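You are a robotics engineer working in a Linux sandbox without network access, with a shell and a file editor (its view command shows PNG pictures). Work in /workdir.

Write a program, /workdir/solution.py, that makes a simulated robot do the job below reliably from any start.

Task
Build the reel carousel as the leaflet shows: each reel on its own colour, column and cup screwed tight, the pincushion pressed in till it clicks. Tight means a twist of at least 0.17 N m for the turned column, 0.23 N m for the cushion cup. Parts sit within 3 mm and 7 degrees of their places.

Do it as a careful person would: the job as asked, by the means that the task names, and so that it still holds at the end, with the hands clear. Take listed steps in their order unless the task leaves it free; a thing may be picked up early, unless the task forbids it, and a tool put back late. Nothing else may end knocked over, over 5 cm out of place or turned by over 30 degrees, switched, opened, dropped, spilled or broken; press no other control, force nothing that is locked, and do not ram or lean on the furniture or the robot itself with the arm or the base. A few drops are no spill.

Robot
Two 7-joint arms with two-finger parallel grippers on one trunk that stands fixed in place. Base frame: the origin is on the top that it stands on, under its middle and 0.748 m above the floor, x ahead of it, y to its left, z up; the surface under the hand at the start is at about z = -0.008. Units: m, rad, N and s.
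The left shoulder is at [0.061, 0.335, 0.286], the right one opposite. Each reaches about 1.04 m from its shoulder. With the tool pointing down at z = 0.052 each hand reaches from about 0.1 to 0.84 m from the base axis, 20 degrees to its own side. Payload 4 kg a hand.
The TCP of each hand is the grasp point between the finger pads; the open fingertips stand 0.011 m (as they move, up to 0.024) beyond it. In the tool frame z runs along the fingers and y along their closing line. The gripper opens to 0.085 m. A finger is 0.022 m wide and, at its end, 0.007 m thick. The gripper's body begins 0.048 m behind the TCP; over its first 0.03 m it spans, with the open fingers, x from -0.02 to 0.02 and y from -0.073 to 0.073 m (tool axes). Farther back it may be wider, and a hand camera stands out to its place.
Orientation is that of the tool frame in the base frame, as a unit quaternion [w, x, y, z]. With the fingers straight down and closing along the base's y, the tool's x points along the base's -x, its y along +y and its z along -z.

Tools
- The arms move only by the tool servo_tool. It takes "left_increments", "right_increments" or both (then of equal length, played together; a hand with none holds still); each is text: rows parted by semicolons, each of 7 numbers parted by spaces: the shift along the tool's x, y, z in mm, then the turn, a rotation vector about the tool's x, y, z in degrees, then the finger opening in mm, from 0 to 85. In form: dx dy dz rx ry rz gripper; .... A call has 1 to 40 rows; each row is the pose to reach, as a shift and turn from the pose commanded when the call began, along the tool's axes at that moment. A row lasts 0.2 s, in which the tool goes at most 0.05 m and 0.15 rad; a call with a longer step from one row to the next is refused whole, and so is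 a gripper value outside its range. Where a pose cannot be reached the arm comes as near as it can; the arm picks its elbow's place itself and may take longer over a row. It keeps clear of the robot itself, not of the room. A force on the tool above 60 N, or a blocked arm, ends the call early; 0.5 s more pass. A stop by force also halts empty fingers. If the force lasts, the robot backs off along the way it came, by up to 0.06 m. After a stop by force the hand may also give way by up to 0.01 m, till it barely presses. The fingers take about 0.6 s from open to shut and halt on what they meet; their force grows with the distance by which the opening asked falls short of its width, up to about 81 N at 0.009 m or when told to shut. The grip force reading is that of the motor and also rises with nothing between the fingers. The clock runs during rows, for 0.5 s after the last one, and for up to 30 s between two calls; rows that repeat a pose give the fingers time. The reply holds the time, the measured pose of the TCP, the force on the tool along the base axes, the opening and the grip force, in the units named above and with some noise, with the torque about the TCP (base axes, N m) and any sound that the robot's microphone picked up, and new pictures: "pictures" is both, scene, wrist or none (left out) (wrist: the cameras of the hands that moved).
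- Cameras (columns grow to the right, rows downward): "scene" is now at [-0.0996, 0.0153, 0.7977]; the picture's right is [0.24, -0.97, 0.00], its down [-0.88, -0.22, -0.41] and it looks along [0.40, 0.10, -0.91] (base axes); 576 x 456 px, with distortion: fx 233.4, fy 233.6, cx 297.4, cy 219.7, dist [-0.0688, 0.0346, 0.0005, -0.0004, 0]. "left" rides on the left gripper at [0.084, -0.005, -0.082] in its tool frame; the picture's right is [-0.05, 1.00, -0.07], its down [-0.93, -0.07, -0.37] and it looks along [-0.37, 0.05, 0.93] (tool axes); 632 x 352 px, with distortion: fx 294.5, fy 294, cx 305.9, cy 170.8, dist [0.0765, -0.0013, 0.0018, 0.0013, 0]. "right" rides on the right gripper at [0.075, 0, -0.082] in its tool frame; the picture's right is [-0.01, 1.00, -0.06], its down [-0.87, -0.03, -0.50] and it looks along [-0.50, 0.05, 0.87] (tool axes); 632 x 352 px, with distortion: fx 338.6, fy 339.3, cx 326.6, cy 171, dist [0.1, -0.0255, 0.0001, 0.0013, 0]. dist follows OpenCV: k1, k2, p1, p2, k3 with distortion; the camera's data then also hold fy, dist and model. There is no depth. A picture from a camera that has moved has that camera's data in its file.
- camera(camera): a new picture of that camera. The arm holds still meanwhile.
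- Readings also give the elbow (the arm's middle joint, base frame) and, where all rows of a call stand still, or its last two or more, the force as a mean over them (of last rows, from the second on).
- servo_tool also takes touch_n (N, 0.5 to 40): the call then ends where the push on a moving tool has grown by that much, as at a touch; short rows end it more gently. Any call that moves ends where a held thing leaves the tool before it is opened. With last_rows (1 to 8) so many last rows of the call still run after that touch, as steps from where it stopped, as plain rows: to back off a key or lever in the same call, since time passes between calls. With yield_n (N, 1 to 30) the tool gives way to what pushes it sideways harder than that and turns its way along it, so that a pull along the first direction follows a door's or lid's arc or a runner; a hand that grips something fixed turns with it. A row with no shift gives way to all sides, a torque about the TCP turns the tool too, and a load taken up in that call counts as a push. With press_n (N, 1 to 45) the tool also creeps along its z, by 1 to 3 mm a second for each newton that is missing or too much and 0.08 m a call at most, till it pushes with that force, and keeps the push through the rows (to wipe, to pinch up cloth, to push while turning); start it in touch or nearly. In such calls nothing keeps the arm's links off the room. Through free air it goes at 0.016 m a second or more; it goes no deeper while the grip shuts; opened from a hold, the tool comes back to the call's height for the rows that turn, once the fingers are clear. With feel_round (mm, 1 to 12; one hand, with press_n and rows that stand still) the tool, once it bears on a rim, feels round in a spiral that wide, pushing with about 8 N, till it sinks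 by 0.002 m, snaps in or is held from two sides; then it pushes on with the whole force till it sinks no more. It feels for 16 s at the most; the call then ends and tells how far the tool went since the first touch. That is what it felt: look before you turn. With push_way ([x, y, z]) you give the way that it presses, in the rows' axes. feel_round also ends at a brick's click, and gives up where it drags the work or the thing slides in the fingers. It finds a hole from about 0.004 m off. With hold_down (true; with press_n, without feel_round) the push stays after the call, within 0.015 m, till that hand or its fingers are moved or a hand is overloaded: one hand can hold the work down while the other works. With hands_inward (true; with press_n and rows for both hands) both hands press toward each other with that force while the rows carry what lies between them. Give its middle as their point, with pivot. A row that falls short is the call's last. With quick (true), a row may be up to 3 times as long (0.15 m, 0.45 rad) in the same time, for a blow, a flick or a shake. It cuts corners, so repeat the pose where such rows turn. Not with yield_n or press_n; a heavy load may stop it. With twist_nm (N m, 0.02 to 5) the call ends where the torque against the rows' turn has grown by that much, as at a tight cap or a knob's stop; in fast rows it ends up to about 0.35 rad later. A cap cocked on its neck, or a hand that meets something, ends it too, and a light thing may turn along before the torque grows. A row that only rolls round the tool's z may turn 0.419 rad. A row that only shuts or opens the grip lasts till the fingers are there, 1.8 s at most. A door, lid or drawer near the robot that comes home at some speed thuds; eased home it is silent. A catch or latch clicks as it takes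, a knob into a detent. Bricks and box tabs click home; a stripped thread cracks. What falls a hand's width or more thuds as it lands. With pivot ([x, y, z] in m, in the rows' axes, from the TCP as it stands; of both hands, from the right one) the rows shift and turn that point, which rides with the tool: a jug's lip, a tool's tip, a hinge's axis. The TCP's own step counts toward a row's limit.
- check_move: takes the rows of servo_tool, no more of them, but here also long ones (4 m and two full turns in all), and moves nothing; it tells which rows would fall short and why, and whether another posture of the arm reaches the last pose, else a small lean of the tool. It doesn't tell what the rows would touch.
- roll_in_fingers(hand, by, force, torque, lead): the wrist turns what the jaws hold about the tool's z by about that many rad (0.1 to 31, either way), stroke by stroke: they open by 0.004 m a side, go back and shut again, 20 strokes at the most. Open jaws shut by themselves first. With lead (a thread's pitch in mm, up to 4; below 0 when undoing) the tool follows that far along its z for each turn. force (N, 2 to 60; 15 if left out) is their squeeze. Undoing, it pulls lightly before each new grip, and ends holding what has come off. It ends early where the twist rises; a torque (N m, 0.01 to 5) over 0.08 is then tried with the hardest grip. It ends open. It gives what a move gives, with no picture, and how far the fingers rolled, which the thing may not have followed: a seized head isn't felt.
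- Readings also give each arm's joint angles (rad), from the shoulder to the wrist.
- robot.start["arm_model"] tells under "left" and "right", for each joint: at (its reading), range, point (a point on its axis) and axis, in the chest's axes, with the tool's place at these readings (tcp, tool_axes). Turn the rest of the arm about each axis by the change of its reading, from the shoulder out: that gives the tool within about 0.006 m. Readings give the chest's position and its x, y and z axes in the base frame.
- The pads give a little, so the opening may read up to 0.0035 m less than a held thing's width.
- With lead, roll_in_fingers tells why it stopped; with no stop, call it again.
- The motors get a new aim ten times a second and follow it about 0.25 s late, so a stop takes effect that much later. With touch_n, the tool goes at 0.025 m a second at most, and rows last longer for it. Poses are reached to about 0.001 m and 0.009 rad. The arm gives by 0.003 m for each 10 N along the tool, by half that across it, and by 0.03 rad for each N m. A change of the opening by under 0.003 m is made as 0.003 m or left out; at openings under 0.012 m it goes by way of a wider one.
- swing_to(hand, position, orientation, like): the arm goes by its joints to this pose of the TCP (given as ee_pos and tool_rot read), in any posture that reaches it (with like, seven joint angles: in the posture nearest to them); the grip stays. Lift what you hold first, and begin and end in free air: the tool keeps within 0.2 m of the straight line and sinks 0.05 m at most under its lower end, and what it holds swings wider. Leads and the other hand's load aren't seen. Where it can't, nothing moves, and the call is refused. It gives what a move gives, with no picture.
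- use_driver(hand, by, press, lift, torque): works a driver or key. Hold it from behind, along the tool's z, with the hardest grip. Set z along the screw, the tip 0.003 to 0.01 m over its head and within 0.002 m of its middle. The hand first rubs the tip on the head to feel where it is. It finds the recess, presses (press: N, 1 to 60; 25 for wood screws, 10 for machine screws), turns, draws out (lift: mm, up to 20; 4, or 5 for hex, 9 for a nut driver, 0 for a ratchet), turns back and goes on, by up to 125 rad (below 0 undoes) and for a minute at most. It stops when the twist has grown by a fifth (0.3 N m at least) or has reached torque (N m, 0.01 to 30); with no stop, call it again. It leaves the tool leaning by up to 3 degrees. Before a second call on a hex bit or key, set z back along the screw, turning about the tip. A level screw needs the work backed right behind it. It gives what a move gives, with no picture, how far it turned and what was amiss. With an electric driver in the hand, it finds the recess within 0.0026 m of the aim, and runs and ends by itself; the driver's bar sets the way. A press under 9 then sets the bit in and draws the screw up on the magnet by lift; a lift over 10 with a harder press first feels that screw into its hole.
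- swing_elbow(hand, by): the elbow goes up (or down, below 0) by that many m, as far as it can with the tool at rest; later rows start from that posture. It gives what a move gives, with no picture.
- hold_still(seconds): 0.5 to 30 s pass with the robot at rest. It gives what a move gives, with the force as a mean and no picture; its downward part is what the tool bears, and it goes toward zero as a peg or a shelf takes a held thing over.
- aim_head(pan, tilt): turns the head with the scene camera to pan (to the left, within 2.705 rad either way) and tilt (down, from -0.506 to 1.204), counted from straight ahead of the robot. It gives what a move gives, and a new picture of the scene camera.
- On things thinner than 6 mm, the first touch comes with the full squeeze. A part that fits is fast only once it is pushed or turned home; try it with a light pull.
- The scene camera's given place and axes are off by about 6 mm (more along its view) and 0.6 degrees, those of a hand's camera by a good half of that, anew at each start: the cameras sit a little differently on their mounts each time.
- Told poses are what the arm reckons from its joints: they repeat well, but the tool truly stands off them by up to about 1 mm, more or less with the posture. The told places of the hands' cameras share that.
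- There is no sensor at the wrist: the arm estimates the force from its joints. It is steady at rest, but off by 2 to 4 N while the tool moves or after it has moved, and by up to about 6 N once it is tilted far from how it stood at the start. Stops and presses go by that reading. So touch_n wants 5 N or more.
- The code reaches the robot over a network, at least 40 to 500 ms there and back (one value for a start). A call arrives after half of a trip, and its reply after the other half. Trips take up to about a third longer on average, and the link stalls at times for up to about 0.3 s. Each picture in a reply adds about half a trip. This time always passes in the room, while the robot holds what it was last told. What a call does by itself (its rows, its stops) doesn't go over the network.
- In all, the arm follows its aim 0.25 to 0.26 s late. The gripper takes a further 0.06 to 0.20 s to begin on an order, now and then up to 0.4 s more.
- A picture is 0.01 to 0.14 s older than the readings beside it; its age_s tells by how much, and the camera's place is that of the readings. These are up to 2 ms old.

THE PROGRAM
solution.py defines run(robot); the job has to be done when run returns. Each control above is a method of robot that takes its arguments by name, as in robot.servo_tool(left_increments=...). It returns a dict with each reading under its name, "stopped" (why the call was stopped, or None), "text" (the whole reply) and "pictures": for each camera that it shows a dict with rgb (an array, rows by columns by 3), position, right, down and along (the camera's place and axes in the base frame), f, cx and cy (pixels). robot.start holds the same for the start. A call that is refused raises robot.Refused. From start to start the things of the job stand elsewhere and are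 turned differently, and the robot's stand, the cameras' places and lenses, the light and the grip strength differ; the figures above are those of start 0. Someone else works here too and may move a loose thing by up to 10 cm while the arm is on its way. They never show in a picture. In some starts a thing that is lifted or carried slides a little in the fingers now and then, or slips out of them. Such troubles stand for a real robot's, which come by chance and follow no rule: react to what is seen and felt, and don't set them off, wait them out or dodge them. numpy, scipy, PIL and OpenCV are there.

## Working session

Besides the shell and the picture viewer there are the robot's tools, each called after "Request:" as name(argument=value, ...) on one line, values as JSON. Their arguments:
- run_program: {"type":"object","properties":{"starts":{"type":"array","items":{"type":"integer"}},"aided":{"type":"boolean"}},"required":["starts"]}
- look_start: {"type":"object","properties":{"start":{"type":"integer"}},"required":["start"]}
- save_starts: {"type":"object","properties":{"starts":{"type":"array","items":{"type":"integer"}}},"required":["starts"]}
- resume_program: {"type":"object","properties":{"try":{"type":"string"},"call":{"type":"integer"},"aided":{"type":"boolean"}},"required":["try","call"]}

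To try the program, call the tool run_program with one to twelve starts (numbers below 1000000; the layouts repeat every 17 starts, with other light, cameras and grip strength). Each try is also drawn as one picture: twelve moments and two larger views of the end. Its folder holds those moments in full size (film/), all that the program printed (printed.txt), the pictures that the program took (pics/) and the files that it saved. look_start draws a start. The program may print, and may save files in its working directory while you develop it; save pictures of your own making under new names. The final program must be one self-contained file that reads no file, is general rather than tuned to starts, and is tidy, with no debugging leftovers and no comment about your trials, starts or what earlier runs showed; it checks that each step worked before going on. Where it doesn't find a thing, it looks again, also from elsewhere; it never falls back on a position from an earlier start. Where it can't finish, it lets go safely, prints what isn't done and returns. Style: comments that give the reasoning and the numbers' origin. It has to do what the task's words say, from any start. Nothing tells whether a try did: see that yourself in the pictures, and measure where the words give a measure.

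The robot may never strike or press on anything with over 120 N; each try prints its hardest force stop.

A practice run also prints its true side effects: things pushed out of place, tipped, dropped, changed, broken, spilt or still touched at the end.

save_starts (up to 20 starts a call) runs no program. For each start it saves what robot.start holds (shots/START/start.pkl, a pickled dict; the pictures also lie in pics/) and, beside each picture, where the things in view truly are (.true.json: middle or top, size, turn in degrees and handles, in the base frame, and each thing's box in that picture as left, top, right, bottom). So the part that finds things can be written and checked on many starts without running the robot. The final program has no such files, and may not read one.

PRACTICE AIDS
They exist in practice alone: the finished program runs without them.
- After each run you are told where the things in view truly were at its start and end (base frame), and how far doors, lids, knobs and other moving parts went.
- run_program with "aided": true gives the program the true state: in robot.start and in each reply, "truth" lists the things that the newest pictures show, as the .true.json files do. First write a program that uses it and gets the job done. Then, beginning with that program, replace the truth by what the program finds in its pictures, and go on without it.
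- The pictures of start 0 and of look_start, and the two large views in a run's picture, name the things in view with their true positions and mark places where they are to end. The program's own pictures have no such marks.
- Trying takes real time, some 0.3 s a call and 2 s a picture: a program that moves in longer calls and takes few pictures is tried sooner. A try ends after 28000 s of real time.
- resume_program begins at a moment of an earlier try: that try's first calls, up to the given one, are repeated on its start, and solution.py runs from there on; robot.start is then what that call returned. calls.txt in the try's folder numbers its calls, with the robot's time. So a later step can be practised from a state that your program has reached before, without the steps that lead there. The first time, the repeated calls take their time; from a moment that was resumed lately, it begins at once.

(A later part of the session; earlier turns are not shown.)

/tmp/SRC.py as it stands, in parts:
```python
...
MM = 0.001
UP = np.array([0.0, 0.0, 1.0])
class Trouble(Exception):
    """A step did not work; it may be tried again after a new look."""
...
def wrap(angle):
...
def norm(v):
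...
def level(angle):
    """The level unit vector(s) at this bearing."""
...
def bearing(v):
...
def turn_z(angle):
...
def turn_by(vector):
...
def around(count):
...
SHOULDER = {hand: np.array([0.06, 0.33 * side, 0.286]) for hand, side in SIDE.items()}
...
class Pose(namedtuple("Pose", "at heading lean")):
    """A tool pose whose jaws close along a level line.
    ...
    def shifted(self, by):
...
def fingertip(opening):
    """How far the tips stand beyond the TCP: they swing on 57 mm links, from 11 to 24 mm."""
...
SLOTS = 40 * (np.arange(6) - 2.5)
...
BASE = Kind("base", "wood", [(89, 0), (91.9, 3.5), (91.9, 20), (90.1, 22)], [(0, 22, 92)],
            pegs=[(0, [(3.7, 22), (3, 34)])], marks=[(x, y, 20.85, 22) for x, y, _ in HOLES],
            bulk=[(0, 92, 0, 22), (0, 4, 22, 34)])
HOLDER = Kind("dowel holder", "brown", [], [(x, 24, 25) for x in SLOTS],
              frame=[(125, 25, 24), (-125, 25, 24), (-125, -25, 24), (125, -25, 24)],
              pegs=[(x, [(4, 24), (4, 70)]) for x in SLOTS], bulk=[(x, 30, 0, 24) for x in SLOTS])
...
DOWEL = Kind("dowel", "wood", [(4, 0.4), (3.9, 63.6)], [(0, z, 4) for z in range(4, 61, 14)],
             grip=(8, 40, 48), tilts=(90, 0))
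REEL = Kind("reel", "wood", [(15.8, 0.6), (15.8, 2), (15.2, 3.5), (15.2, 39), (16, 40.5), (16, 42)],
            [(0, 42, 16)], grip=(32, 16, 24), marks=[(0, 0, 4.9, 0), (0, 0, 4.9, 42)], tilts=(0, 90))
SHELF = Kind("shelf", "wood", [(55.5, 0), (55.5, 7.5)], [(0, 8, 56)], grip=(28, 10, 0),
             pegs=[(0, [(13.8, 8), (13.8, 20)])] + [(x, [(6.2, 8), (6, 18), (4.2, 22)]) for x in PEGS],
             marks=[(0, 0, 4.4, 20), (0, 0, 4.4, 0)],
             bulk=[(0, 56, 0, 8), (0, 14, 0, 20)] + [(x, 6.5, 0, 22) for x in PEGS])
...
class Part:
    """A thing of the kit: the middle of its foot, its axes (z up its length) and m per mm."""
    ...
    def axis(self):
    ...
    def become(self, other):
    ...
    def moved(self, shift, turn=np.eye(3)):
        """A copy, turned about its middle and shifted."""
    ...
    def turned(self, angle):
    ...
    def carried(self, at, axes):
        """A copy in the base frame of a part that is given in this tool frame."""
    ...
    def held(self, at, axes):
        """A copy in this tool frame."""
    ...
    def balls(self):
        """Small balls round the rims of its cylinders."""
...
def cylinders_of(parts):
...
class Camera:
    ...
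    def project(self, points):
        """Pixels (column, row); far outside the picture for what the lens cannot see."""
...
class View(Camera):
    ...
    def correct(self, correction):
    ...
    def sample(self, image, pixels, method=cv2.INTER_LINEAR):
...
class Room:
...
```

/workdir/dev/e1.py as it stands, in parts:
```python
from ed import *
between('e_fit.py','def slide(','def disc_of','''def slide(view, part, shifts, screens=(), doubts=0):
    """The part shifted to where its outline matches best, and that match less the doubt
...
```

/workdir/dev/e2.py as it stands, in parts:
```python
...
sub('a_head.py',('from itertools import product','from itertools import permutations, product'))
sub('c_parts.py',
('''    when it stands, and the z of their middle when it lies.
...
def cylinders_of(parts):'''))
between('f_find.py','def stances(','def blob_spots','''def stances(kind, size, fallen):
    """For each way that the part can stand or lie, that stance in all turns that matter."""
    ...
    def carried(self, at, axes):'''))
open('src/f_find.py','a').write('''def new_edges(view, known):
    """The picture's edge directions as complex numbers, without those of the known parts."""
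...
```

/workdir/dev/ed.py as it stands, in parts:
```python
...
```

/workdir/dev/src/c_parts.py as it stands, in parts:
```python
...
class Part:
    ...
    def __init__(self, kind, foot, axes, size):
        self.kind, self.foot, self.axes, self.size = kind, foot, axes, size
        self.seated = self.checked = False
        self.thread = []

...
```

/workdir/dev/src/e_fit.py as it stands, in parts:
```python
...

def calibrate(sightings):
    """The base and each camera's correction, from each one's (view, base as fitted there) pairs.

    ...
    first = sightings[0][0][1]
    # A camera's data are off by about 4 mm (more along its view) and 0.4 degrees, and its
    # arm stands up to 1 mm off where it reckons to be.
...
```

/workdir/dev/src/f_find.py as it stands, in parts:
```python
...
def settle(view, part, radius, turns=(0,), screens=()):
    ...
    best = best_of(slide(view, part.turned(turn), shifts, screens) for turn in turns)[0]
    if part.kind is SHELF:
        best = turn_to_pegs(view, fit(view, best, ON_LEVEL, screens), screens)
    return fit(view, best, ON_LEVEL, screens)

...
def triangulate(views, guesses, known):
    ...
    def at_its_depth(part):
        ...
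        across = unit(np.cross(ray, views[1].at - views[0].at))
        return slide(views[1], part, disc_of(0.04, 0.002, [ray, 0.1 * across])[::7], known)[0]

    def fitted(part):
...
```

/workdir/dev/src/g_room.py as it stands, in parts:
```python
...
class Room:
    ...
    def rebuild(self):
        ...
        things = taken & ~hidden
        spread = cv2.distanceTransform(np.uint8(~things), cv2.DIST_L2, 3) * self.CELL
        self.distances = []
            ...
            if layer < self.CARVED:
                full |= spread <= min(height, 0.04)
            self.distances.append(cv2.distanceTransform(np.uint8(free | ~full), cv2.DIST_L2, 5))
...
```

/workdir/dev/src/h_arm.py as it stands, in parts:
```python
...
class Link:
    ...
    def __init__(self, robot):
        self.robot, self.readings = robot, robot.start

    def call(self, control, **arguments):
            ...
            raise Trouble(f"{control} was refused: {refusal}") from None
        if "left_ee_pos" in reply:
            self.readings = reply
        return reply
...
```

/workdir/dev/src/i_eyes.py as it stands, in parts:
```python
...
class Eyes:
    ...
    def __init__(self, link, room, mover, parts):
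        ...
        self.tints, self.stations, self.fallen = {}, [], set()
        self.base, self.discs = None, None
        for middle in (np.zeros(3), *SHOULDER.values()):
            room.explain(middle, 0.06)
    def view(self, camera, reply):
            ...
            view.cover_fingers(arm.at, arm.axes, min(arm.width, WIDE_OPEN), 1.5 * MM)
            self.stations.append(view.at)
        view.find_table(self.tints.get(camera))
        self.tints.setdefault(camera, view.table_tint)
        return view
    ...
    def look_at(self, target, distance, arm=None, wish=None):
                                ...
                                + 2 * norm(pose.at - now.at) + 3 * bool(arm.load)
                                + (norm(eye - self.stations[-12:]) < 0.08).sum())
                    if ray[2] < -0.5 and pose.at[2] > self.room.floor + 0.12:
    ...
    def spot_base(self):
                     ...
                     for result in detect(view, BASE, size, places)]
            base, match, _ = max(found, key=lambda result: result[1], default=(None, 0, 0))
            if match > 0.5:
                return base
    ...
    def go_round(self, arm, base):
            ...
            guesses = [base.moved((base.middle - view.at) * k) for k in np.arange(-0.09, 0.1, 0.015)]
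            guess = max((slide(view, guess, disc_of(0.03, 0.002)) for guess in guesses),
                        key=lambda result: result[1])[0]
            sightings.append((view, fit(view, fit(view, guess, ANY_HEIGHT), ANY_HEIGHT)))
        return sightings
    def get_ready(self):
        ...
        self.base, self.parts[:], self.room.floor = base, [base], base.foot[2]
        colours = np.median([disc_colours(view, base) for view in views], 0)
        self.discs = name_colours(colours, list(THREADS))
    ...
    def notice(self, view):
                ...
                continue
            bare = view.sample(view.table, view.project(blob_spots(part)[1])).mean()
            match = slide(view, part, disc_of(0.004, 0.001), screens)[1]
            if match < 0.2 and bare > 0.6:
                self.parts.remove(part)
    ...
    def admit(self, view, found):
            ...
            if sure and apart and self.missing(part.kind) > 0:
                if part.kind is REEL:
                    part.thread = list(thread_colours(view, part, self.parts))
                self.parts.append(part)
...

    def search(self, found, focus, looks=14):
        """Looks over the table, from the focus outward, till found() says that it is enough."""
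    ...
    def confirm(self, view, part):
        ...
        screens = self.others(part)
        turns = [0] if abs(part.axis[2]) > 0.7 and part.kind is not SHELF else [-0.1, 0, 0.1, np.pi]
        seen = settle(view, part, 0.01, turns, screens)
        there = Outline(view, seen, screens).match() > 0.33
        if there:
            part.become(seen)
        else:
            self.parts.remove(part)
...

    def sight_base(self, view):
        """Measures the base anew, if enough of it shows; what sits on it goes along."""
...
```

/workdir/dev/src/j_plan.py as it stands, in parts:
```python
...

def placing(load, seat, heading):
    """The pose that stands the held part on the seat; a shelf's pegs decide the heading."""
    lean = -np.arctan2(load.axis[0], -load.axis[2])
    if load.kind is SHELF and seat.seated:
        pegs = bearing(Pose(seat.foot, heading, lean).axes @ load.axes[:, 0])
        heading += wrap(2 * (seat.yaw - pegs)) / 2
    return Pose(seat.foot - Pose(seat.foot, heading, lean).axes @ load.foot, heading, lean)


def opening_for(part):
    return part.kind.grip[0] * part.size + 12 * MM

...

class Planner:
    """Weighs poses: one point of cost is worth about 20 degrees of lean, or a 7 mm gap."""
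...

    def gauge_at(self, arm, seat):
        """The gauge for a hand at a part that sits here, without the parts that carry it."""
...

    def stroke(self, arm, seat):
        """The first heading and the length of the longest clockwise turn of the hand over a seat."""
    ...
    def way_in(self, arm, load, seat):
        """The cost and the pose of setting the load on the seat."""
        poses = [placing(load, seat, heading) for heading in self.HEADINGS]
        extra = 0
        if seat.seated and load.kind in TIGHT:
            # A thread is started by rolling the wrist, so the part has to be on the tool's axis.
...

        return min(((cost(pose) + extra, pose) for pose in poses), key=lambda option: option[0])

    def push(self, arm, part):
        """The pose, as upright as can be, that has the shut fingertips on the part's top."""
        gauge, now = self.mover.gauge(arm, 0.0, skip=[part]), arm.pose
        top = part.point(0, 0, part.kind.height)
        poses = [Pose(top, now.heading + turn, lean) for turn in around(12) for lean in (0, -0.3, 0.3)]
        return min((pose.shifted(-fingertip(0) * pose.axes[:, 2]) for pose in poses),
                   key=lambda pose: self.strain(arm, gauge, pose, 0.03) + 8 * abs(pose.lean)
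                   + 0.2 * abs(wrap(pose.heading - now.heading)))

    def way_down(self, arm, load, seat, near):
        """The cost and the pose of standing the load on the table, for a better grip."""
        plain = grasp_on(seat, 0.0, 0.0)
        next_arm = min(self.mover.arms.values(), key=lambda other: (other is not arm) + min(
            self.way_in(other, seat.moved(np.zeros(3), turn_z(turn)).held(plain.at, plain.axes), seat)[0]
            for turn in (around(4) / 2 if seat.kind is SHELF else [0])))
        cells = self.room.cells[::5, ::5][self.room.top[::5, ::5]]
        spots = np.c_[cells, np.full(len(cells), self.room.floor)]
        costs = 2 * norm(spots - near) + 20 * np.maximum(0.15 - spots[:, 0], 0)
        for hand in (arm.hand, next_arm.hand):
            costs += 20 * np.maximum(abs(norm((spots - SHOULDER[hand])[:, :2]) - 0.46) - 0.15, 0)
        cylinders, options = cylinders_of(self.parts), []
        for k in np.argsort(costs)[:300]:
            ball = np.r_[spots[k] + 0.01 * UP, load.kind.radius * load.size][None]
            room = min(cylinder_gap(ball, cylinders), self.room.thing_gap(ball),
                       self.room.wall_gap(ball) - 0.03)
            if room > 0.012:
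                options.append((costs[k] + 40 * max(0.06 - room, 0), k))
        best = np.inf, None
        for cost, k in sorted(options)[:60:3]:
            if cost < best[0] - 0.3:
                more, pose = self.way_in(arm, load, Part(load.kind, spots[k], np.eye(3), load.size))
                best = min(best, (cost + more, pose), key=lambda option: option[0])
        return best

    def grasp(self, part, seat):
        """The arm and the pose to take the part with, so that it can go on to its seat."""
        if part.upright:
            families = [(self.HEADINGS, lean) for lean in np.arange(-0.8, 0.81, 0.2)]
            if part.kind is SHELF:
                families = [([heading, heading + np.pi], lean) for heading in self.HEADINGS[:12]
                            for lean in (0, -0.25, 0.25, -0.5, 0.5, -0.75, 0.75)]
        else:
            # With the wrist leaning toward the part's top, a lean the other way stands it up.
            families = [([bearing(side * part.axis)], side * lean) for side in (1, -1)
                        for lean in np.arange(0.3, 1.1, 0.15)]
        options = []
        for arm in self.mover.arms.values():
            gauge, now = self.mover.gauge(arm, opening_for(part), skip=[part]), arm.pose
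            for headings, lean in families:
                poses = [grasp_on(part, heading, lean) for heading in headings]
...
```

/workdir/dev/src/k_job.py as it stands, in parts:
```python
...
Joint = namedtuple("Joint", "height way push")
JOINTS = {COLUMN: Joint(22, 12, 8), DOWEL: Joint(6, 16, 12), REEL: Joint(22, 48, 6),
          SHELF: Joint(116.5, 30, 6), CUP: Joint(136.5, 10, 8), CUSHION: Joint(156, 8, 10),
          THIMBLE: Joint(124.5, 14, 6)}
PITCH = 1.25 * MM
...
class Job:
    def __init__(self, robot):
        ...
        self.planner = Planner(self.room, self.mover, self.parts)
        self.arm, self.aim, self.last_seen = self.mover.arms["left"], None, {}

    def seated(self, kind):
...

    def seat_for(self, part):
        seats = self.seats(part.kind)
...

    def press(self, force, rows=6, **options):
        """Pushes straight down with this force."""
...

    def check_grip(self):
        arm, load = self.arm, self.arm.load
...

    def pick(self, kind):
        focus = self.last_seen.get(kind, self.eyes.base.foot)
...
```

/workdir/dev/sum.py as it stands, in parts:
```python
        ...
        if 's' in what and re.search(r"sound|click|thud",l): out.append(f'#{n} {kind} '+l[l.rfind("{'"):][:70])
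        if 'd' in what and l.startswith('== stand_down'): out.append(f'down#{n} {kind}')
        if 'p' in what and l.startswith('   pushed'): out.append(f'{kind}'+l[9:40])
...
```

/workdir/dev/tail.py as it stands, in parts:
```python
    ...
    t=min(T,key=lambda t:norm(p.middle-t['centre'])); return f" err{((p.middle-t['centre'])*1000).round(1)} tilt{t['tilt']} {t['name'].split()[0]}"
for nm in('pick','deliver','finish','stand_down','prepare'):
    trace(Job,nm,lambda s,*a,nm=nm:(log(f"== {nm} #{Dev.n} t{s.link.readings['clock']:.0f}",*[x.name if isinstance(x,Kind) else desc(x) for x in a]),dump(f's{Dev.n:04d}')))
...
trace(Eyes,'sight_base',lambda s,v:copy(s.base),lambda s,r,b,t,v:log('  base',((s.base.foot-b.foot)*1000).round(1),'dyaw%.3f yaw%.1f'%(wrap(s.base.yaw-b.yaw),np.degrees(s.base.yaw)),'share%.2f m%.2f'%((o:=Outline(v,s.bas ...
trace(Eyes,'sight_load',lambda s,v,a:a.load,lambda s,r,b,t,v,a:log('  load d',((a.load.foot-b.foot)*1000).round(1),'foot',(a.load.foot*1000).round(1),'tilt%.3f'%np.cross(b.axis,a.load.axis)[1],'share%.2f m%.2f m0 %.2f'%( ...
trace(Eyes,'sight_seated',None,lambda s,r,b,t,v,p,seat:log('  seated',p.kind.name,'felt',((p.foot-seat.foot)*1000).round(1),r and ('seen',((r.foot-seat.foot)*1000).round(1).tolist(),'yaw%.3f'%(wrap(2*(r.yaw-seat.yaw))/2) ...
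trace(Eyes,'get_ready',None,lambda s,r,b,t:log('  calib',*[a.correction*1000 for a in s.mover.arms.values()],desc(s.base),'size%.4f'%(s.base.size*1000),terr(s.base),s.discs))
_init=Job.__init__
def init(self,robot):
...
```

```bash
cd /workdir/dev && cat > e3.py <<'EOF'
from ed import *
between('e_fit.py',"    # A camera's data are off by",None,'''    # A camera's data are off by about 4 mm (more along its view) and 0.4 degrees, and in each
    # view the arm stands up to 1 mm off where it reckons to be.
    likely = np.array([0.003, 0.003, 0.006] + [0.006] * 3 + [0.0005] * 3 * len(outlines[0]))

    def build(unknowns):
        base = Part(BASE, first.foot + 0.03 * unknowns[:3], turn_z(first.yaw + 0.1 * unknowns[3]),
                    first.size * (1 + 0.08 * unknowns[4]))
        return base, unknowns[5:].reshape(len(outlines), -1) * likely

    def misfit(unknowns):
        base, errors = build(unknowns)
        rows = [unknowns]
        for own, error in zip(outlines, errors):
            for outline, shift in zip(own, error[6:].reshape(-1, 3)):
                outline.view.correct(error[:6])
                # An edge point counts as good to a pixel, and for less the farther off it is.
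                rows.append(np.arcsinh(2 * outline.misfit(base.moved(shift))) / 2)
        return np.concatenate(rows)

    base, errors = build(least_squares(misfit, np.zeros(5 + len(likely) * len(outlines))).x)
    return base, errors[:, :6]


''')
sub('e_fit.py',('''def calibrate(''','''def spread(shifts, way, lengths):
    """Each of the shifts with each of these lengths (mm) along a way."""
    return (shifts[:, None] + np.outer(lengths, way) * MM).reshape(-1, 3)


def calibrate('''))
sub('g_room.py',('spread = cv2','apart = cv2'),('full |= spread <=','full |= apart <='))
sub('f_find.py',('''        return slide(views[1], part, disc_of(0.04, 0.002, [ray, 0.1 * across])[::7], known)[0]
''','''        shifts = spread(np.outer([-1.5, 0, 1.5], across) * MM, ray, np.arange(-42, 43, 1.5))
        return slide(views[1], part, shifts)[0]
'''))
sub('i_eyes.py',
('''        self.base, self.discs = None, None
''','''        self.base, self.discs, self.arm = None, None, None
'''),
('''            self.stations.append(view.at)
''','''            self.stations.append(view.at)
            self.arm = arm
'''),
('''(norm(eye - self.stations[-12:]) < 0.08).sum())''','''(norm(eye - self.stations[-4:]) < 0.4 * distance).sum())'''),
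('''            base, match, _ = max(found, key=lambda result: result[1], default=(None, 0, 0))
''','''            base, match, _ = best_of(found + [(None, 0, 0)])
'''),
('''            guess = max((slide(view, guess, disc_of(0.03, 0.002)) for guess in guesses),
                        key=lambda result: result[1])[0]
''','''            guess = best_of(slide(view, guess, disc_of(0.03, 0.002)) for guess in guesses)[0]
'''),
('np.median([disc_colours','np.nanmedian([disc_colours'),
('''            bare = view.sample(view.table, view.project(blob_spots(part)[1])).mean()
''',''),('''if match < 0.2 and bare > 0.6:''','''if match < 0.2 and bareness(view, part).mean() > 0.6:'''),
('''        turns = [0] if abs(part.axis[2]) > 0.7 and part.kind is not SHELF else [-0.1, 0, 0.1, np.pi]
        seen = settle(view, part, 0.01, turns, screens)
        there = Outline(view, seen, screens).match() > 0.33
        if there:
            part.become(seen)
''','''        near = settle(view, part, 0.003, [0], screens)
        far = settle(view, part, 0.01, unknown_turns(part), screens)
        # A chance match has to be much better than that at the known place to count.
        seen, match = best_of((pose, Outline(view, pose, screens).match() - doubt)
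                              for pose, doubt in ((near, 0), (far, 0.1)))
        if match > 0.35:
            part.become(seen)
'''))
between('i_eyes.py','    def sight_base(',None,'''    def rummage(self, kind, focus, seats):
        """Looks for a fallen part, also on and against the others, where it may lie anyhow.

        Its height is not known there, so two views have to agree on it.
        """
        wanted, sightings = self.missing(kind), []
        for _ in range(3):
            view = self.look_at(focus, 0.28)
            self.sight_base(view)
            self.notice(view)
            if self.missing(kind) < wanted:
                return
            anchors = []
            for point in np.vstack([part.balls()[:, :3] for part in self.parts]):
                point[2] = max(point[2], self.room.floor + 0.015) + kind.radius * MM / 2
                if (norm((point - focus)[:2]) < 0.16 and view.shows(view.project(point[None]))[0]
                        and all(norm((point - other) * [1, 1, 1.5]) > 0.055 for other in anchors)):
                    anchors.append(point)
            guesses = guess_poses(view, kind, self.base.size, anchors, self.parts)
            slots = [dowel for holder in self.loose(HOLDER) for dowel in dowels_in(holder) if kind is DOWEL]
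            guesses += [slide(view, seat, spread(disc_of(0.002, MM), UP, range(16)), self.parts)[0]
                        for seat in seats + slots]
            sightings.append((view, guesses))
            part, match = best_of([(None, 0)] + [triangulate([first, second], guesses, self.parts)
                                                 for (first, guesses), (second, _) in permutations(sightings, 2)
                                                 if view in (first, second)])
            if match > 0.4:
                self.add(view, come_to_rest(part, self.parts, self.room.floor))
                return

    def shift_base(self, seen):
        """What sits on the base goes along with it."""
        for part in self.parts:
            if part.seated:
                part.become(part.held(self.base.foot, self.base.axes).carried(seen.foot, seen.axes))
        self.base.become(seen)

    def sight_base(self, view):
        """Measures the base anew, if enough of it shows."""
        screens = self.others(self.base)
        if Outline(view, self.base, screens).share > 0.15:
            seen = settle(view, self.base, 0.008, np.arange(-0.12, 0.13, 0.04), screens)
            if Outline(view, seen, screens).match() < 0.55:
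                self.find_base()
                raise Trouble("the base was not where it had been")
            self.shift_base(seen)

    def find_base(self):
        """Finds the base after it may have been moved or turned far."""
        for _ in range(3):
            view = self.look_at(self.base.middle, 0.34, self.arm)
            seen = best_of(slide(view, self.base.turned(turn), disc_of(0.11, 0.0025))
                           for turn in unknown_turns(self.base))[0]
            seen = settle(view, seen, 0.004, [-0.04, 0, 0.04])
            outline = Outline(view, seen)
            if outline.share > 0.7 and outline.match() > 0.4:
                self.shift_base(seen)
                self.update_room()
                # Its outline is the same after each sixth of a turn; the colours tell which.
                apart = unlikeness(disc_colours(view, seen, self.others(self.base)), self.discs)
                sixth = np.argmin([np.nansum(np.sqrt(np.roll(apart, -k, 0).diagonal())) for k in range(6)])
                return self.shift_base(seen.turned(around(6)[sixth]))
        raise Trouble("the base is not to be seen")

    def sight_seated(self, view, part, seat):
        """The part as it shows on or over its seat; None if it isn't there."""
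        screens = self.others(part)
        if part.kind is SHELF:
            seat = turn_to_pegs(view, seat, screens)
        shifts = spread(disc_of(0.002, MM), UP, range(-2, 30))
        seen, match = slide(view, seat, shifts, screens, 0.12 * (shifts[:, 2] > 2.5 * MM))
        return fit(view, seen, ANY_HEIGHT * [[0.02], [0.02], [0.05], [1]], screens) if match > 0.35 else None

    def sight_load(self, view, arm):
        """Measures how the held part sits in the fingers.

        The jaws centre it, so it can only have slid along the pads, and most likely downward.
        """
        part, ahead = arm.load.carried(arm.at, arm.axes), level(arm.pose.heading)
        if Outline(view, part, self.parts).share > 0.3:
            shifts = disc_of(0.012, 0.0007, [ahead, UP])
            doubts = (np.minimum(50 * norm(shifts), 0.12) + 20 * abs(shifts @ ahead)
                      + np.maximum(40 * shifts[:, 2], -4 * shifts[:, 2]))
            part = slide(view, part, shifts, self.parts, doubts)[0]
        if part.kind is SHELF:
            part = turn_to_pegs(view, part, self.parts)
        freedom = np.array([[*ahead * 0.1 * MM, 0, 0, 0], [0, 0, 0, *part.axis * 0.05]])
        part = fit(view, part, freedom, self.parts)
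        arm.load.become(part.held(arm.at, arm.axes))
        if part.kind is REEL:
            arm.load.thread.extend(thread_colours(view, part, self.parts))


''')
sub('i_eyes.py',('''        if part.kind is SHELF:
            part = turn_to_pegs(view, part, self.parts)
        freedom''','''        freedom'''))
between('i_eyes.py','''                if part.kind is REEL:
                    part.thread = list''','    def search(','''                self.add(view, part)

    def add(self, view, part):
        if part.kind is REEL:
            part.thread = list(thread_colours(view, part, self.parts))
        self.parts.append(part)
        if part.kind is HOLDER:
            # The dowels that are not elsewhere are in the slots that show them best.
            self.parts[:] = [other for other in self.parts if other not in self.loose(DOWEL)]
            dowels = sorted(dowels_in(part), key=lambda dowel: -Outline(view, dowel, [part]).match())
            self.parts += dowels[:self.missing(DOWEL)]

''')
open('src/f_find.py','a').write('''def come_to_rest(part, known, floor):
    """The part with its least sure measures, tilt and height, set right by what it rests on."""
    for tilt in part.kind.tilts[abs(part.kind.tilts - part.tilt) < 0.12]:
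        across = level(bearing(part.axis) + np.pi / 2)
        part = part.moved(np.zeros(3), turn_by(across * (tilt - part.tilt)))
    tops = [row[2] + row[7] for row in cylinders_of(known) if norm((part.middle - row[:3])[:2]) < row[6]]
    sink = min(part.bottom - np.r_[floor, tops], key=abs)
    return part.moved(-sink * UP) if abs(sink) < 4 * MM else part


def dowels_in(holder):
    return [Part(DOWEL, holder.point(x, 0, 6), np.eye(3), holder.size) for x in SLOTS]


''')
EOF
python3 e3.py; python3 -c "from lib import *"
```

```text
(no output)
```

```bash
cd /workdir/dev && cat > e4.py <<'EOF'
from ed import *
between('j_plan.py','def placing(','def opening_for','''def placing(load, seat, heading):
    """The pose that sets the held part on the seat; a shelf's pegs decide the heading."""
    upright = -np.arctan2(load.axis[0], -load.axis[2])
    lean = min(wrap(upright + seat.tilt), wrap(upright - seat.tilt), key=abs)
    if load.kind is SHELF and seat.seated:
        pegs = bearing(Pose(seat.foot, heading, lean).axes @ load.axes[:, 0])
        heading += wrap(2 * (seat.yaw - pegs)) / 2
    return Pose(seat.middle - Pose(seat.foot, heading, lean).axes @ load.middle, heading, lean)


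''')
between('j_plan.py','    def way_down(',None,'''    def way_down(self, arm, load, seat, near):
        """The cost, the pose and the spot of putting the load on the table, for a better grip.

        The hand can tip a part by some 100 degrees, so one that is upside down has to be laid
        on its side first.
        """
        plain = grasp_on(seat, 0.0, 0.0)
        next_arm = min(self.mover.arms.values(), key=lambda other: (other is not arm) + min(
            self.way_in(other, seat.turned(turn).held(plain.at, plain.axes), seat)[0]
            for turn in (around(4) / 2 if seat.kind is SHELF else [0])))
        cells = self.room.cells[::5, ::5][self.room.top[::5, ::5]]
        spots = np.c_[cells, np.full(len(cells), self.room.floor)]
        costs = 2 * norm(spots - near) + 20 * np.maximum(0.15 - spots[:, 0], 0)
        for hand in (arm.hand, next_arm.hand):
            costs += 20 * np.maximum(abs(norm((spots - SHOULDER[hand])[:, :2]) - 0.46) - 0.15, 0)
        cylinders, options = cylinders_of(self.parts), []
        for k in np.argsort(costs)[:300]:
            ball = np.r_[spots[k] + 0.01 * UP, load.kind.radius * load.size][None]
            room = min(cylinder_gap(ball, cylinders), self.room.thing_gap(ball),
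                       self.room.wall_gap(ball) - 0.03)
            if room > 0.012:
                options.append((costs[k] + 40 * max(0.07 - room, 0), k))
        best = np.inf, None, None
        for tilt in np.sort(load.kind.tilts[load.kind.tilts < 2]):
            model = resting(load.kind, load.size, tilt)
            if abs(placing(load, model, 0.0).lean) > 1.2:
                continue
            for cost, k in sorted(options)[:60:3]:
                cost += self.DETOUR * tilt
                if cost < best[0] - 0.3:
                    more, pose = self.way_in(arm, load, model.moved(spots[k]))
                    best = cheapest([best, (cost + more, pose, model.moved(spots[k]))])
        return best

    def grips(self, part):
        """The part and poses to take it with, in groups that leave it alike in the fingers."""
        if part.kind is SHELF and part.plumb:
            return [(part, [grasp_on(part, heading + turn, lean) for turn in (0, np.pi)])
                    for heading in self.HEADINGS[:12] for lean in np.arange(-0.75, 0.76, 0.25)]
        if part.plumb:
            return [(part, [grasp_on(part, heading, lean) for heading in self.HEADINGS])
                    for lean in np.arange(-1, 0.81, 0.2)]
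        # The jaws have to close across its axis.
        ends = [part] + [part.moved(np.zeros(3), turn_by(np.pi * part.axes[:, 1]))] * (part.kind in (DOWEL, REEL))
        return [(end, [grasp_on(end, bearing(side * end.axis), side * lean)]) for end in ends
                for side in (1, -1) for lean in [*np.arange(-1.05, 1.1, 0.15), end.tilt]]

    def grasp(self, part, seat):
        """The arm and the pose to take the part with, so that it can go on to its seat."""
        options = []
        for arm in self.mover.arms.values():
            gauge, now = self.mover.gauge(arm, opening_for(part), skip=[part]), arm.pose
            for end, poses in self.grips(part):
                cost, pose = cheapest((self.strain(arm, gauge, pose, headroom(part)) + norm(pose.at - now.at)
                                       + 0.1 * abs(wrap(pose.heading - now.heading)), pose) for pose in poses)
                # The lean that is needed is best shared out between taking and setting down.
                later = placing(end.held(pose.at, pose.axes), seat, 0.0).lean
                options.append((cost + 1.5 * abs(pose.lean + later), arm, pose, end))
        options.sort(key=lambda option: option[0])
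        best = (np.inf,)
        for detour in (0, self.DETOUR):
            for cost, arm, pose, end in options:
                if cost + detour < best[0] - 0.2:
                    load = end.held(pose.at, pose.axes)
                    more = (self.way_down(arm, load, seat, part.foot) if detour
                            else self.way_in(arm, load, seat))[0]
                    best = cheapest([best, (cost + detour + more, arm, pose, end)])
        if best[0] == np.inf:
            raise Trouble(f"no hand can get at the {part.kind.name}")
        part.become(best[3])
        return best[1:3]


''')
sub('j_plan.py',('''        return min(((cost(pose) + extra, pose) for pose in poses), key=lambda option: option[0])''','''        return cheapest((cost(pose) + extra, pose) for pose in poses)'''),
('''class Planner:''','''def cheapest(options):
    return min(options, key=lambda option: option[0])


class Planner:'''),
('''        poses = [placing(load, seat, heading) for heading in self.HEADINGS]
        extra = 0
''','''        if seat.seated and load.doubtful:
            return np.inf, None
        poses, extra = [placing(load, seat, heading) for heading in self.HEADINGS], 0
'''))
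sub('c_parts.py',('''        self.seated = self.checked = False
''','''        # doubtful: its tilt, or its place in the fingers, is too unsure to aim it at a seat.
        self.seated = self.checked = self.doubtful = False
'''))
sub('h_arm.py',('''        self.robot, self.readings = robot, robot.start
''','''        self.robot, self.readings, self.clicks = robot, robot.start, 0
'''),('''        if "left_ee_pos" in reply:
''','''        self.clicks += any(sound in str(reply.get("heard")) for sound in ("snap", "click"))
        if "left_ee_pos" in reply:
'''))
sub('i_eyes.py',('''            part.thread = list(thread_colours(view, part, self.parts))
        self.parts.append(part)
''','''            part.thread = list(thread_colours(view, part, self.parts))
        part.doubtful = part.tilt > 0.01 and not (part.kind in (DOWEL, REEL) and abs(part.axis[2]) < 0.01)
        self.parts.append(part)
'''))
sub('k_job.py',('DOWEL: Joint(6, 16, 12)','DOWEL: Joint(5, 17, 12)'),('Joint(116.5, 30, 6), CUP: Joint(136.5, 10, 8), CUSHION: Joint(156, 8, 10)','Joint(117, 30, 6), CUP: Joint(137, 10, 8), CUSHION: Joint(157, 8, 10)'),('Joint(124.5, 14, 6)','Joint(124.5, 15, 6)'),
('''        self.arm, self.aim, self.last_seen = self.mover.arms["left"], None, {}
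''','''        self.arm, self.aim, self.last_seen, self.misses = self.mover.arms["left"], None, {}, 0
'''))
between('k_job.py','    def seat_for(','    def press(','''    def free_seats(self, kind):
        """The seats that are still empty, by their numbers."""
        return {k: seat for k, seat in enumerate(self.seats(kind))
                if all(norm((seat.foot - other.foot)[:2]) > 0.02 for other in self.seated(kind))}

    def seat_for(self, part):
        free = self.free_seats(part.kind)
        if part.seated or not part.thread:
            return min(self.seats(part.kind) if part.seated else free.values(),
                       key=lambda seat: min(norm((seat.foot - part.foot)[:2]), 0.02))
        reels = [part] + [reel for reel in self.eyes.loose(REEL) if reel is not part and reel.thread]
        name = name_colours([np.median(reel.thread, 0) for reel in reels],
                            [self.eyes.discs[k] for k in free])[0]
        return free[self.eyes.discs.index(name)]

''')
between('k_job.py','    def pick(',None,'''    def find(self, kind):
        """The next loose part of this kind; one that has fallen is taken first."""
        eyes = self.eyes
        focus = self.last_seen.pop(kind, eyes.base.middle)
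        if eyes.missing(kind) and kind in eyes.fallen:
            eyes.rummage(kind, focus, list(self.free_seats(kind).values()))
        if not eyes.search(lambda: not eyes.missing(kind), focus):
            eyes.fallen.add(kind)
        if not eyes.loose(kind):
            raise Trouble(f"no {kind.name} is to be seen")
        part = min(eyes.loose(kind), key=lambda part: norm(part.foot - eyes.base.foot) + part.upright)
        self.last_seen[kind] = part.middle
        return part

    def pick(self, kind):
        part = self.find(kind)
        seat = self.seat_for(part)
        off = seat.local(part.foot)
        if part.tilt < 0.15 and norm(off[:2]) < 3 and off[2] < JOINTS[kind].way + 1:
            # It has fallen right onto its seat.
            part.seated = True
            return
        arm, pose = self.arm, self.aim = self.planner.grasp(part, seat)
        arm.opening, rise = opening_for(part), headroom(part) * UP
        self.mover.travel(arm, pose.shifted(rise), rest=1)
        self.eyes.confirm(self.eyes.picture(arm), part)
        turn = 0 if part.plumb else wrap(2 * (bearing(part.axis) - pose.heading)) / 2
        pose = grasp_on(part, pose.heading + turn, pose.lean)
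        if norm(pose.at - self.aim.at) > 8 * MM or abs(turn) > 0.2:
            raise Trouble(f"the {kind.name} has moved")
        arm.straight(pose.shifted(rise * 0.7))
        if arm.straight(pose, 5 * MM, touch_n=8):
            if arm.at[2] > pose.at[2] + 4 * MM:
                self.parts.remove(part)
                self.eyes.fallen.add(kind)
                raise Trouble(f"the fingers met something on their way to the {kind.name}")
            pose = pose.shifted((arm.at[2] - pose.at[2] + 2 * MM) * UP)
        if norm(arm.at - pose.at) > 0.7 * MM:
            arm.straight(pose)
        arm.grip(0)
        arm.load, self.misses = part.held(arm.at, arm.axes), 0
        arm.load.foot[1] = 0
        self.parts.remove(part)
        self.check_grip()
        arm.straight(arm.pose.shifted(rise), 12 * MM)
        self.check_grip()

    def carry(self, pose):
        """Brings the load to a pose, and measures it and the base from there."""
        self.mover.travel(self.arm, pose, rest=1)
        self.check_grip()
        view = self.eyes.picture(self.arm)
        self.eyes.sight_load(view, self.arm)
        self.eyes.sight_base(view)

    def let_go(self):
        part = self.arm.load.carried(self.arm.at, self.arm.axes)
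        self.release(part)
        self.arm.load = None
        self.last_seen[part.kind] = part.middle
        if part.plumb:
            part.axes = turn_z(part.yaw)
            self.parts.append(part)
        return part

    def rise_from(self, part):
        self.arm.straight(self.arm.pose.shifted(headroom(part) * UP), 15 * MM, rest=1)

    def put_down(self):
        """Puts the load on the table, to be gripped anew by either hand."""
        arm = self.arm
        _, pose, spot = self.planner.way_down(arm, arm.load, self.seat_for(arm.load), arm.at)
        if not pose:
            raise Trouble(f"there is no room to put the {arm.load.kind.name} down")
        self.aim = pose
        self.carry(pose.shifted(0.03 * UP))
        pose = placing(arm.load, spot, pose.heading)
        arm.straight(pose.shifted(9 * MM * UP), 10 * MM)
        arm.straight(pose.shifted(-6 * MM * UP), 1.5 * MM, touch_n=5)
        self.check_grip()
        part = self.let_go()
        part.foot[2], part.doubtful = self.room.floor, False
        self.eyes.fallen.add(part.kind)
        self.rise_from(part)

    def deliver(self):
        arm, kind = self.arm, self.arm.load.kind
        seat = self.seat_for(arm.load)
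        cost, pose = self.planner.way_in(arm, arm.load, seat)
        if cost > 12:
            return self.put_down()
        self.aim, way = pose, JOINTS[kind].way * seat.size
        self.carry(pose.shifted((way + 0.016) * UP))
        seat = self.seat_for(arm.load)
        pose = placing(arm.load, seat, pose.heading)
        if norm((pose.at - self.aim.at)[:2]) > 8 * MM:
            raise Trouble(f"the {kind.name} is not over its seat")
        for height in (9 * MM, 4 * MM):
            arm.straight(pose.shifted((way + height) * UP), 8 * MM)
            self.check_grip()
        arm.straight(pose.shifted(-2 * MM * UP), 2 * MM, touch_n=5)
        self.check_grip()
        if arm.at[2] - pose.at[2] > way - 3 * MM:
            self.press(8, 3, feel_round=4 + 4 * self.misses)
            self.check_grip()
        self.press(JOINTS[kind].push)
        self.check_grip()
        # The cup's thread begins right at its mouth, so it alone need not have sunk yet.
        if kind is not CUP and arm.at[2] - pose.at[2] > way - 2 * MM:
            self.misses += 1
            arm.load.doubtful = self.misses > 1
            raise Trouble(f"the {kind.name} did not go in")
        if kind in TIGHT:
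            arm.roll(self.planner.stroke(arm, seat)[1], PITCH)
        part = self.let_go()
        part.seated = True
        return self.rise_from(part)

    def tighten(self, kind):
        """Tells whether the thread bears its twist with some to spare, four times running.

        The torque reading is noisy, so one stop proves nothing. The push keeps the loose base
        from turning along; the pads would slide at about half of their squeeze.
        """
        for _ in range(4):
            self.press(min(0.35 * float(self.arm.reading("grip_force")), 22), 5)
            if not self.arm.roll(0.2, PITCH, 0.04, twist_nm=TIGHT[kind] + 0.08):
                return False
        return True

    def screw(self, part):
        """Turns the part down in strokes of the wrist until it is tight."""
        seat = self.seat_for(part)
        arm = self.arm = max(self.mover.arms.values(),
                             key=lambda arm: self.planner.stroke(arm, seat)[1] * (1 + (arm is self.arm)))
        first, length = self.planner.stroke(arm, seat)
        if length < 0.8:
            raise Trouble(f"there is no room to turn the {part.kind.name}")
        self.aim, arm.opening = grasp_on(part, first, 0.0), opening_for(part)
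        self.mover.travel(arm, self.aim.shifted(headroom(part) * UP))
        if arm.straight(self.aim, 5 * MM, touch_n=8):
            raise Trouble(f"the fingers met something on their way to the {part.kind.name}")
        snug = False
        # The longer thread, the cup's, has under eight turns.
        for _ in range(int(12 * 2 * np.pi / length)):
            arm.straight(grasp_on(part, first, 0.0))
            arm.grip(0)
            self.check_grip(part)
            if snug and self.tighten(part.kind):
                self.release(part)
                return self.rise_from(part)
            self.press(10, 4)
            left = wrap(arm.pose.heading - first + length / 2) + length / 2
            snug = arm.roll(left, PITCH, 0.3, twist_nm=0.2)
            self.release(part)
            turned = wrap(first - length / 2 - arm.pose.heading) + length / 2
            part.foot[2] = max(seat.foot[2], part.foot[2] - PITCH * turned / (2 * np.pi))
            arm.roll(-turned)
        raise Trouble(f"the {part.kind.name} does not get tight")

    def push_home(self, part):
        """Presses on the part's top with the shut fingertips, which cannot slide as the pads do."""
        _, arm, pose = cheapest(self.planner.push(arm, part) for arm in self.mover.arms.values())
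        self.arm, self.aim, arm.opening = arm, pose, 0.0
        self.mover.travel(arm, pose.shifted(0.03 * UP), rest=4)
        if not arm.straight(pose.shifted(-8 * MM * UP), 3 * MM, touch_n=6):
            raise Trouble(f"the fingertips don't meet the {part.kind.name}")
        self.press(20, 4)
        # A push fit takes up to 36 N, and the force reading may be 6 N off.
        self.press(43, 8)
        part.foot[2] = arm.at[2] + fingertip(0) * arm.axes[2, 2] - part.kind.height * part.size
        arm.straight(arm.pose.shifted(0.03 * UP), 10 * MM)
        arm.opening = opening_for(part)
        arm.straight(pose.shifted(0.03 * UP), rest=2)

    def inspect(self, part):
        """Looks at a part on its seat, and forgets it if it isn't there. Returns the seat."""
        view = self.eyes.picture(self.arm)
        for _ in range(3):
            self.eyes.sight_base(view)
            seat = self.seat_for(part)
            if norm(seat.middle - view.at) < 0.4 and Outline(view, seat, self.eyes.others(part)).share > 0.4:
                seen = self.eyes.sight_seated(view, part, seat)
                if seen:
                    part.foot, part.axes = np.r_[seat.foot[:2], seen.foot[2]], seen.axes
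                    return seat
            view = self.eyes.look_at(seat.middle, 0.22)
        self.parts.remove(part)
        self.eyes.fallen.add(part.kind)
        raise Trouble(f"the {part.kind.name} is not on its seat")

    def finish(self, part):
        """Makes fast a part that has been set on its seat, and checks it."""
        kind, felt = part.kind, part.foot[2]
        seat = self.inspect(part)
        # Heights are seen to about 2.5 mm and felt to about 1.5 mm, unless the pads have slid.
        if kind in TIGHT:
            self.screw(part)
            self.eyes.find_base()
            for each in self.seated(SHELF) + [part]:
                seat = self.inspect(each)
        elif kind is CUSHION or max(felt, part.foot[2] - 1.5 * MM) > seat.foot[2] + 2.5 * MM and kind is not SHELF:
            self.push_home(part)
            if kind is CUSHION and not self.link.clicks:
                raise Trouble("the pincushion has not clicked")
        askew = kind is SHELF and abs(wrap(2 * (part.yaw - seat.yaw))) / 2 > np.radians(4)
        if askew or part.foot[2] > seat.foot[2] + 5 * MM:
            part.seated = kind in TIGHT
            raise Trouble(f"the {kind.name} does not sit right")
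        part.foot, part.checked = seat.foot, True

    def recover(self):
        """Notes what has failed or been lost, and takes the hand up out of the work."""
        arm = self.arm
        if self.aim:
            self.planner.failures.append((arm, self.aim))
        if arm.load and not self.holds(arm.load):
            self.eyes.fallen.add(arm.load.kind)
            self.last_seen[arm.load.kind] = np.r_[arm.at[:2], self.room.floor + 0.04]
            arm.grip(max(opening_for(arm.load), arm.width + 8 * MM))
            arm.load = None
        if not arm.load and arm.width > arm.opening + 2 * MM:
            arm.grip(arm.width + 8 * MM)
        if self.aim and norm((arm.at - self.aim.at)[:2]) < 0.03:
            arm.straight(arm.pose.shifted(max(self.aim.at[2] + 0.07 - arm.at[2], 0) * UP), 12 * MM)

    def step(self, kind):
        self.aim = None
        unchecked = [part for part in self.seated(kind) if not part.checked]
        if not self.eyes.base:
            self.prepare()
        elif unchecked:
            self.finish(unchecked[0])
        elif self.arm.load:
            self.deliver()
        else:
            self.pick(kind)

    def count(self, kind):
        return sum(part.checked for part in self.seated(kind))

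    def install(self, kind):
        """Gets one more part of this kind home."""
        done, troubles, self.link.clicks = self.count(kind), 0, 0
        for _ in range(30):
            try:
                self.step(kind)
            except Trouble as trouble:
                troubles += 1
                self.recover()
                if troubles > 7:
                    raise
                print(f"Trying again: {trouble}.")
            if self.count(kind) > done:
                return
        raise Trouble(f"no grip on the {kind.name} will do for its seat")

    def prepare(self):
        self.eyes.overview(self.link.robot.start)
        self.eyes.turn_head(-0.5)
        self.mover.unwind()
        self.eyes.get_ready()
        self.eyes.search(lambda: not any(map(self.eyes.missing, KIT)), self.eyes.base.foot)

    def build(self):
        for kind in JOINTS:
            while self.count(kind) < KIT[kind]:
                self.install(kind)

    def stand_back(self):
        if self.arm.load:
            self.put_down()
        for arm in self.mover.arms.values():
            self.mover.park(arm)


def run(robot):
    job = Job(robot)
    for stage in (job.build, job.stand_back):
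        try:
            stage()
        except Trouble as trouble:
            print(f"Giving up: {trouble}.")
    undone = [f"{KIT[kind] - job.count(kind)} x {kind.name}" for kind in JOINTS if job.count(kind) < KIT[kind]]
    print("Not fitted: " + ", ".join(undone) if undone else "The carousel is built.")
''')
between('k_job.py','    def check_grip(','    def find(','''    def holds(self, part):
        """Whether the jaws have halted on about its width; a fallen part may be held anywhere."""
        short = part.kind.grip[0] * part.size - self.arm.width
        return (-5 * MM < short < (12 if part.doubtful else 6) * MM and self.arm.width > 3 * MM
                and self.arm.reading("grip_force") > 15)

    def check_grip(self, part=None):
        part = part or self.arm.load
        if not self.holds(part):
            raise Trouble(f"the fingers don't hold the {part.kind.name}")

''')
between('j_plan.py','    def push(','    def way_down','''    def push(self, arm, part):
        """The cost, the arm and the pose of having the shut fingertips on the part's top."""
        gauge, now = self.mover.gauge(arm, 0.0, skip=self.joined_to(part)), arm.pose
        top = part.point(0, 0, part.kind.height)
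        poses = [Pose(top, now.heading + turn, lean) for turn in around(12) for lean in (0, -0.3, 0.3)]
        poses = [pose.shifted(-fingertip(0) * pose.axes[:, 2]) for pose in poses]
        return cheapest((self.strain(arm, gauge, pose, 0.03) + 8 * abs(pose.lean) + 2 * norm(pose.at - now.at)
                         + 0.2 * abs(wrap(pose.heading - now.heading)), arm, pose) for pose in poses)

''')
between('j_plan.py','    def gauge_at(','    def stroke(','''    def joined_to(self, seat):
        return [part for part in self.parts if part.kind not in (BASE, HOLDER)
                and cylinder_gap(seat.balls(), part.cylinders()) < MM]

    def gauge_at(self, arm, seat):
        """The gauge for a hand at a part that sits here, without the parts that carry it."""
        return self.mover.gauge(arm, opening_for(seat), skip=self.joined_to(seat))

''')
sub('/workdir/dev/tail.py',("('pick','deliver','finish','stand_down','prepare')","('pick','deliver','finish','put_down','prepare')"),
("trace(Eyes,'sight_load',lambda s,v,a:a.load,","trace(Eyes,'sight_load',lambda s,v,a:copy(a.load),"),
("_init=Job.__init__","""trace(Eyes,'find_base',lambda s:copy(s.base),lambda s,r,b,t:log('  find_base',((s.base.foot-b.foot)*1000).round(1),'dyaw%.3f'%wrap(s.base.yaw-b.yaw),'red%.0f'%np.degrees(wrap(s.base.yaw+s.discs.index('red')*np.pi/3)),[t['yaw'] for t in Dev.truth or [] if 'base' in t['name']],'cpu%.1f'%t))
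trace(Eyes,'rummage',lambda s,*a:list(s.parts),lambda s,r,b,t,k,f,seats:log('  rummage',k.name,(f*1000).round(),[desc(p)+terr(p) for p in s.parts if p not in b],'cpu%.1f'%t))
trace(Job,'push_home',None,lambda s,r,b,t,p:log('   pushed %.1f'%((p.foot[2]-s.seat_for(p).foot[2])*1000),'clicks',s.link.clicks))
_tri=triangulate
def triangulate(views,guesses,known):
    r=_tri(views,guesses,known); log('  tri',r[0] and desc(r[0])+terr(r[0]),'%.2f'%r[1]); return r
_init=Job.__init__"""))
EOF
python3 e4.py; python3 -c "from lib import *"; sed -i 's/== stand_down/== put_down/' sum.py; grep -h "^  #" ../runs/017_start*/log.txt | grep -o "w[0-9.]*/0 g[0-9]*" | awk -F'[w/g]' '$2>3 && $4<40' | sort | uniq -c | head
```

```text
      1 w30.0/0 g3
      1 w32.8/0 g0
      1 w40.5/0 g10
```

```bash
cd /workdir/dev && grep -B1 -A1 "w32.8/0 g0\|w40.5/0 g10" ../runs/017_start*/log.txt | cut -c9-260; grep -h "heard\|snap\|thud\|sound" ../runs/017_start*/log.txt | cut -c1-20,120-330 | head -5
```

```text
017_start5/log.txt-  #102 t202 l n8  [ 394.5 -142.   213.4] h0.71 l-0.00 F [1.7, 0.9, -1.3] Mz -0.04 w33.6/0 g68 e0.05  
017_start5/log.txt:  #103 t204 l n5  [ 336.8 -202.8  154.7] h0.61 l-0.01 F [0.1, -0.3, -0.4] Mz 0.16 w32.8/0 g0 e0.05  
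017_start5/log.txt-  #104 swing_elbow {'hand': 'left', 'by': 0.01}

017_start6/log.txt-  #402 t727 l n1  [ 341.4 -228.9   24.8] h0.00 l-0.00 F [-1.8, 0.6, 3.3] Mz -0.28 w40.0/0 g70 e0.04  
017_start6/log.txt:  #403 t729 l n5  [ 340.2 -229.    72.3] h0.00 l-0.01 F [-0.5, -0.9, -1.1] Mz -0.21 w40.5/0 g10 e0.04  
017_start6/log.txt-== deliver #403 t729
  #570 t1058 l n4 {'snap {'heard': 'snap'}
  #517 t1016 l n8 {' snap {'heard': 'snap'}
  #508 t927 l n4 {'pnap {'heard': 'snap'}
  #546 t956 r n7 {'tsnap {'heard': 'snap'}
  #521 t953 l n4 {'pnap {'heard': 'snap'}
```

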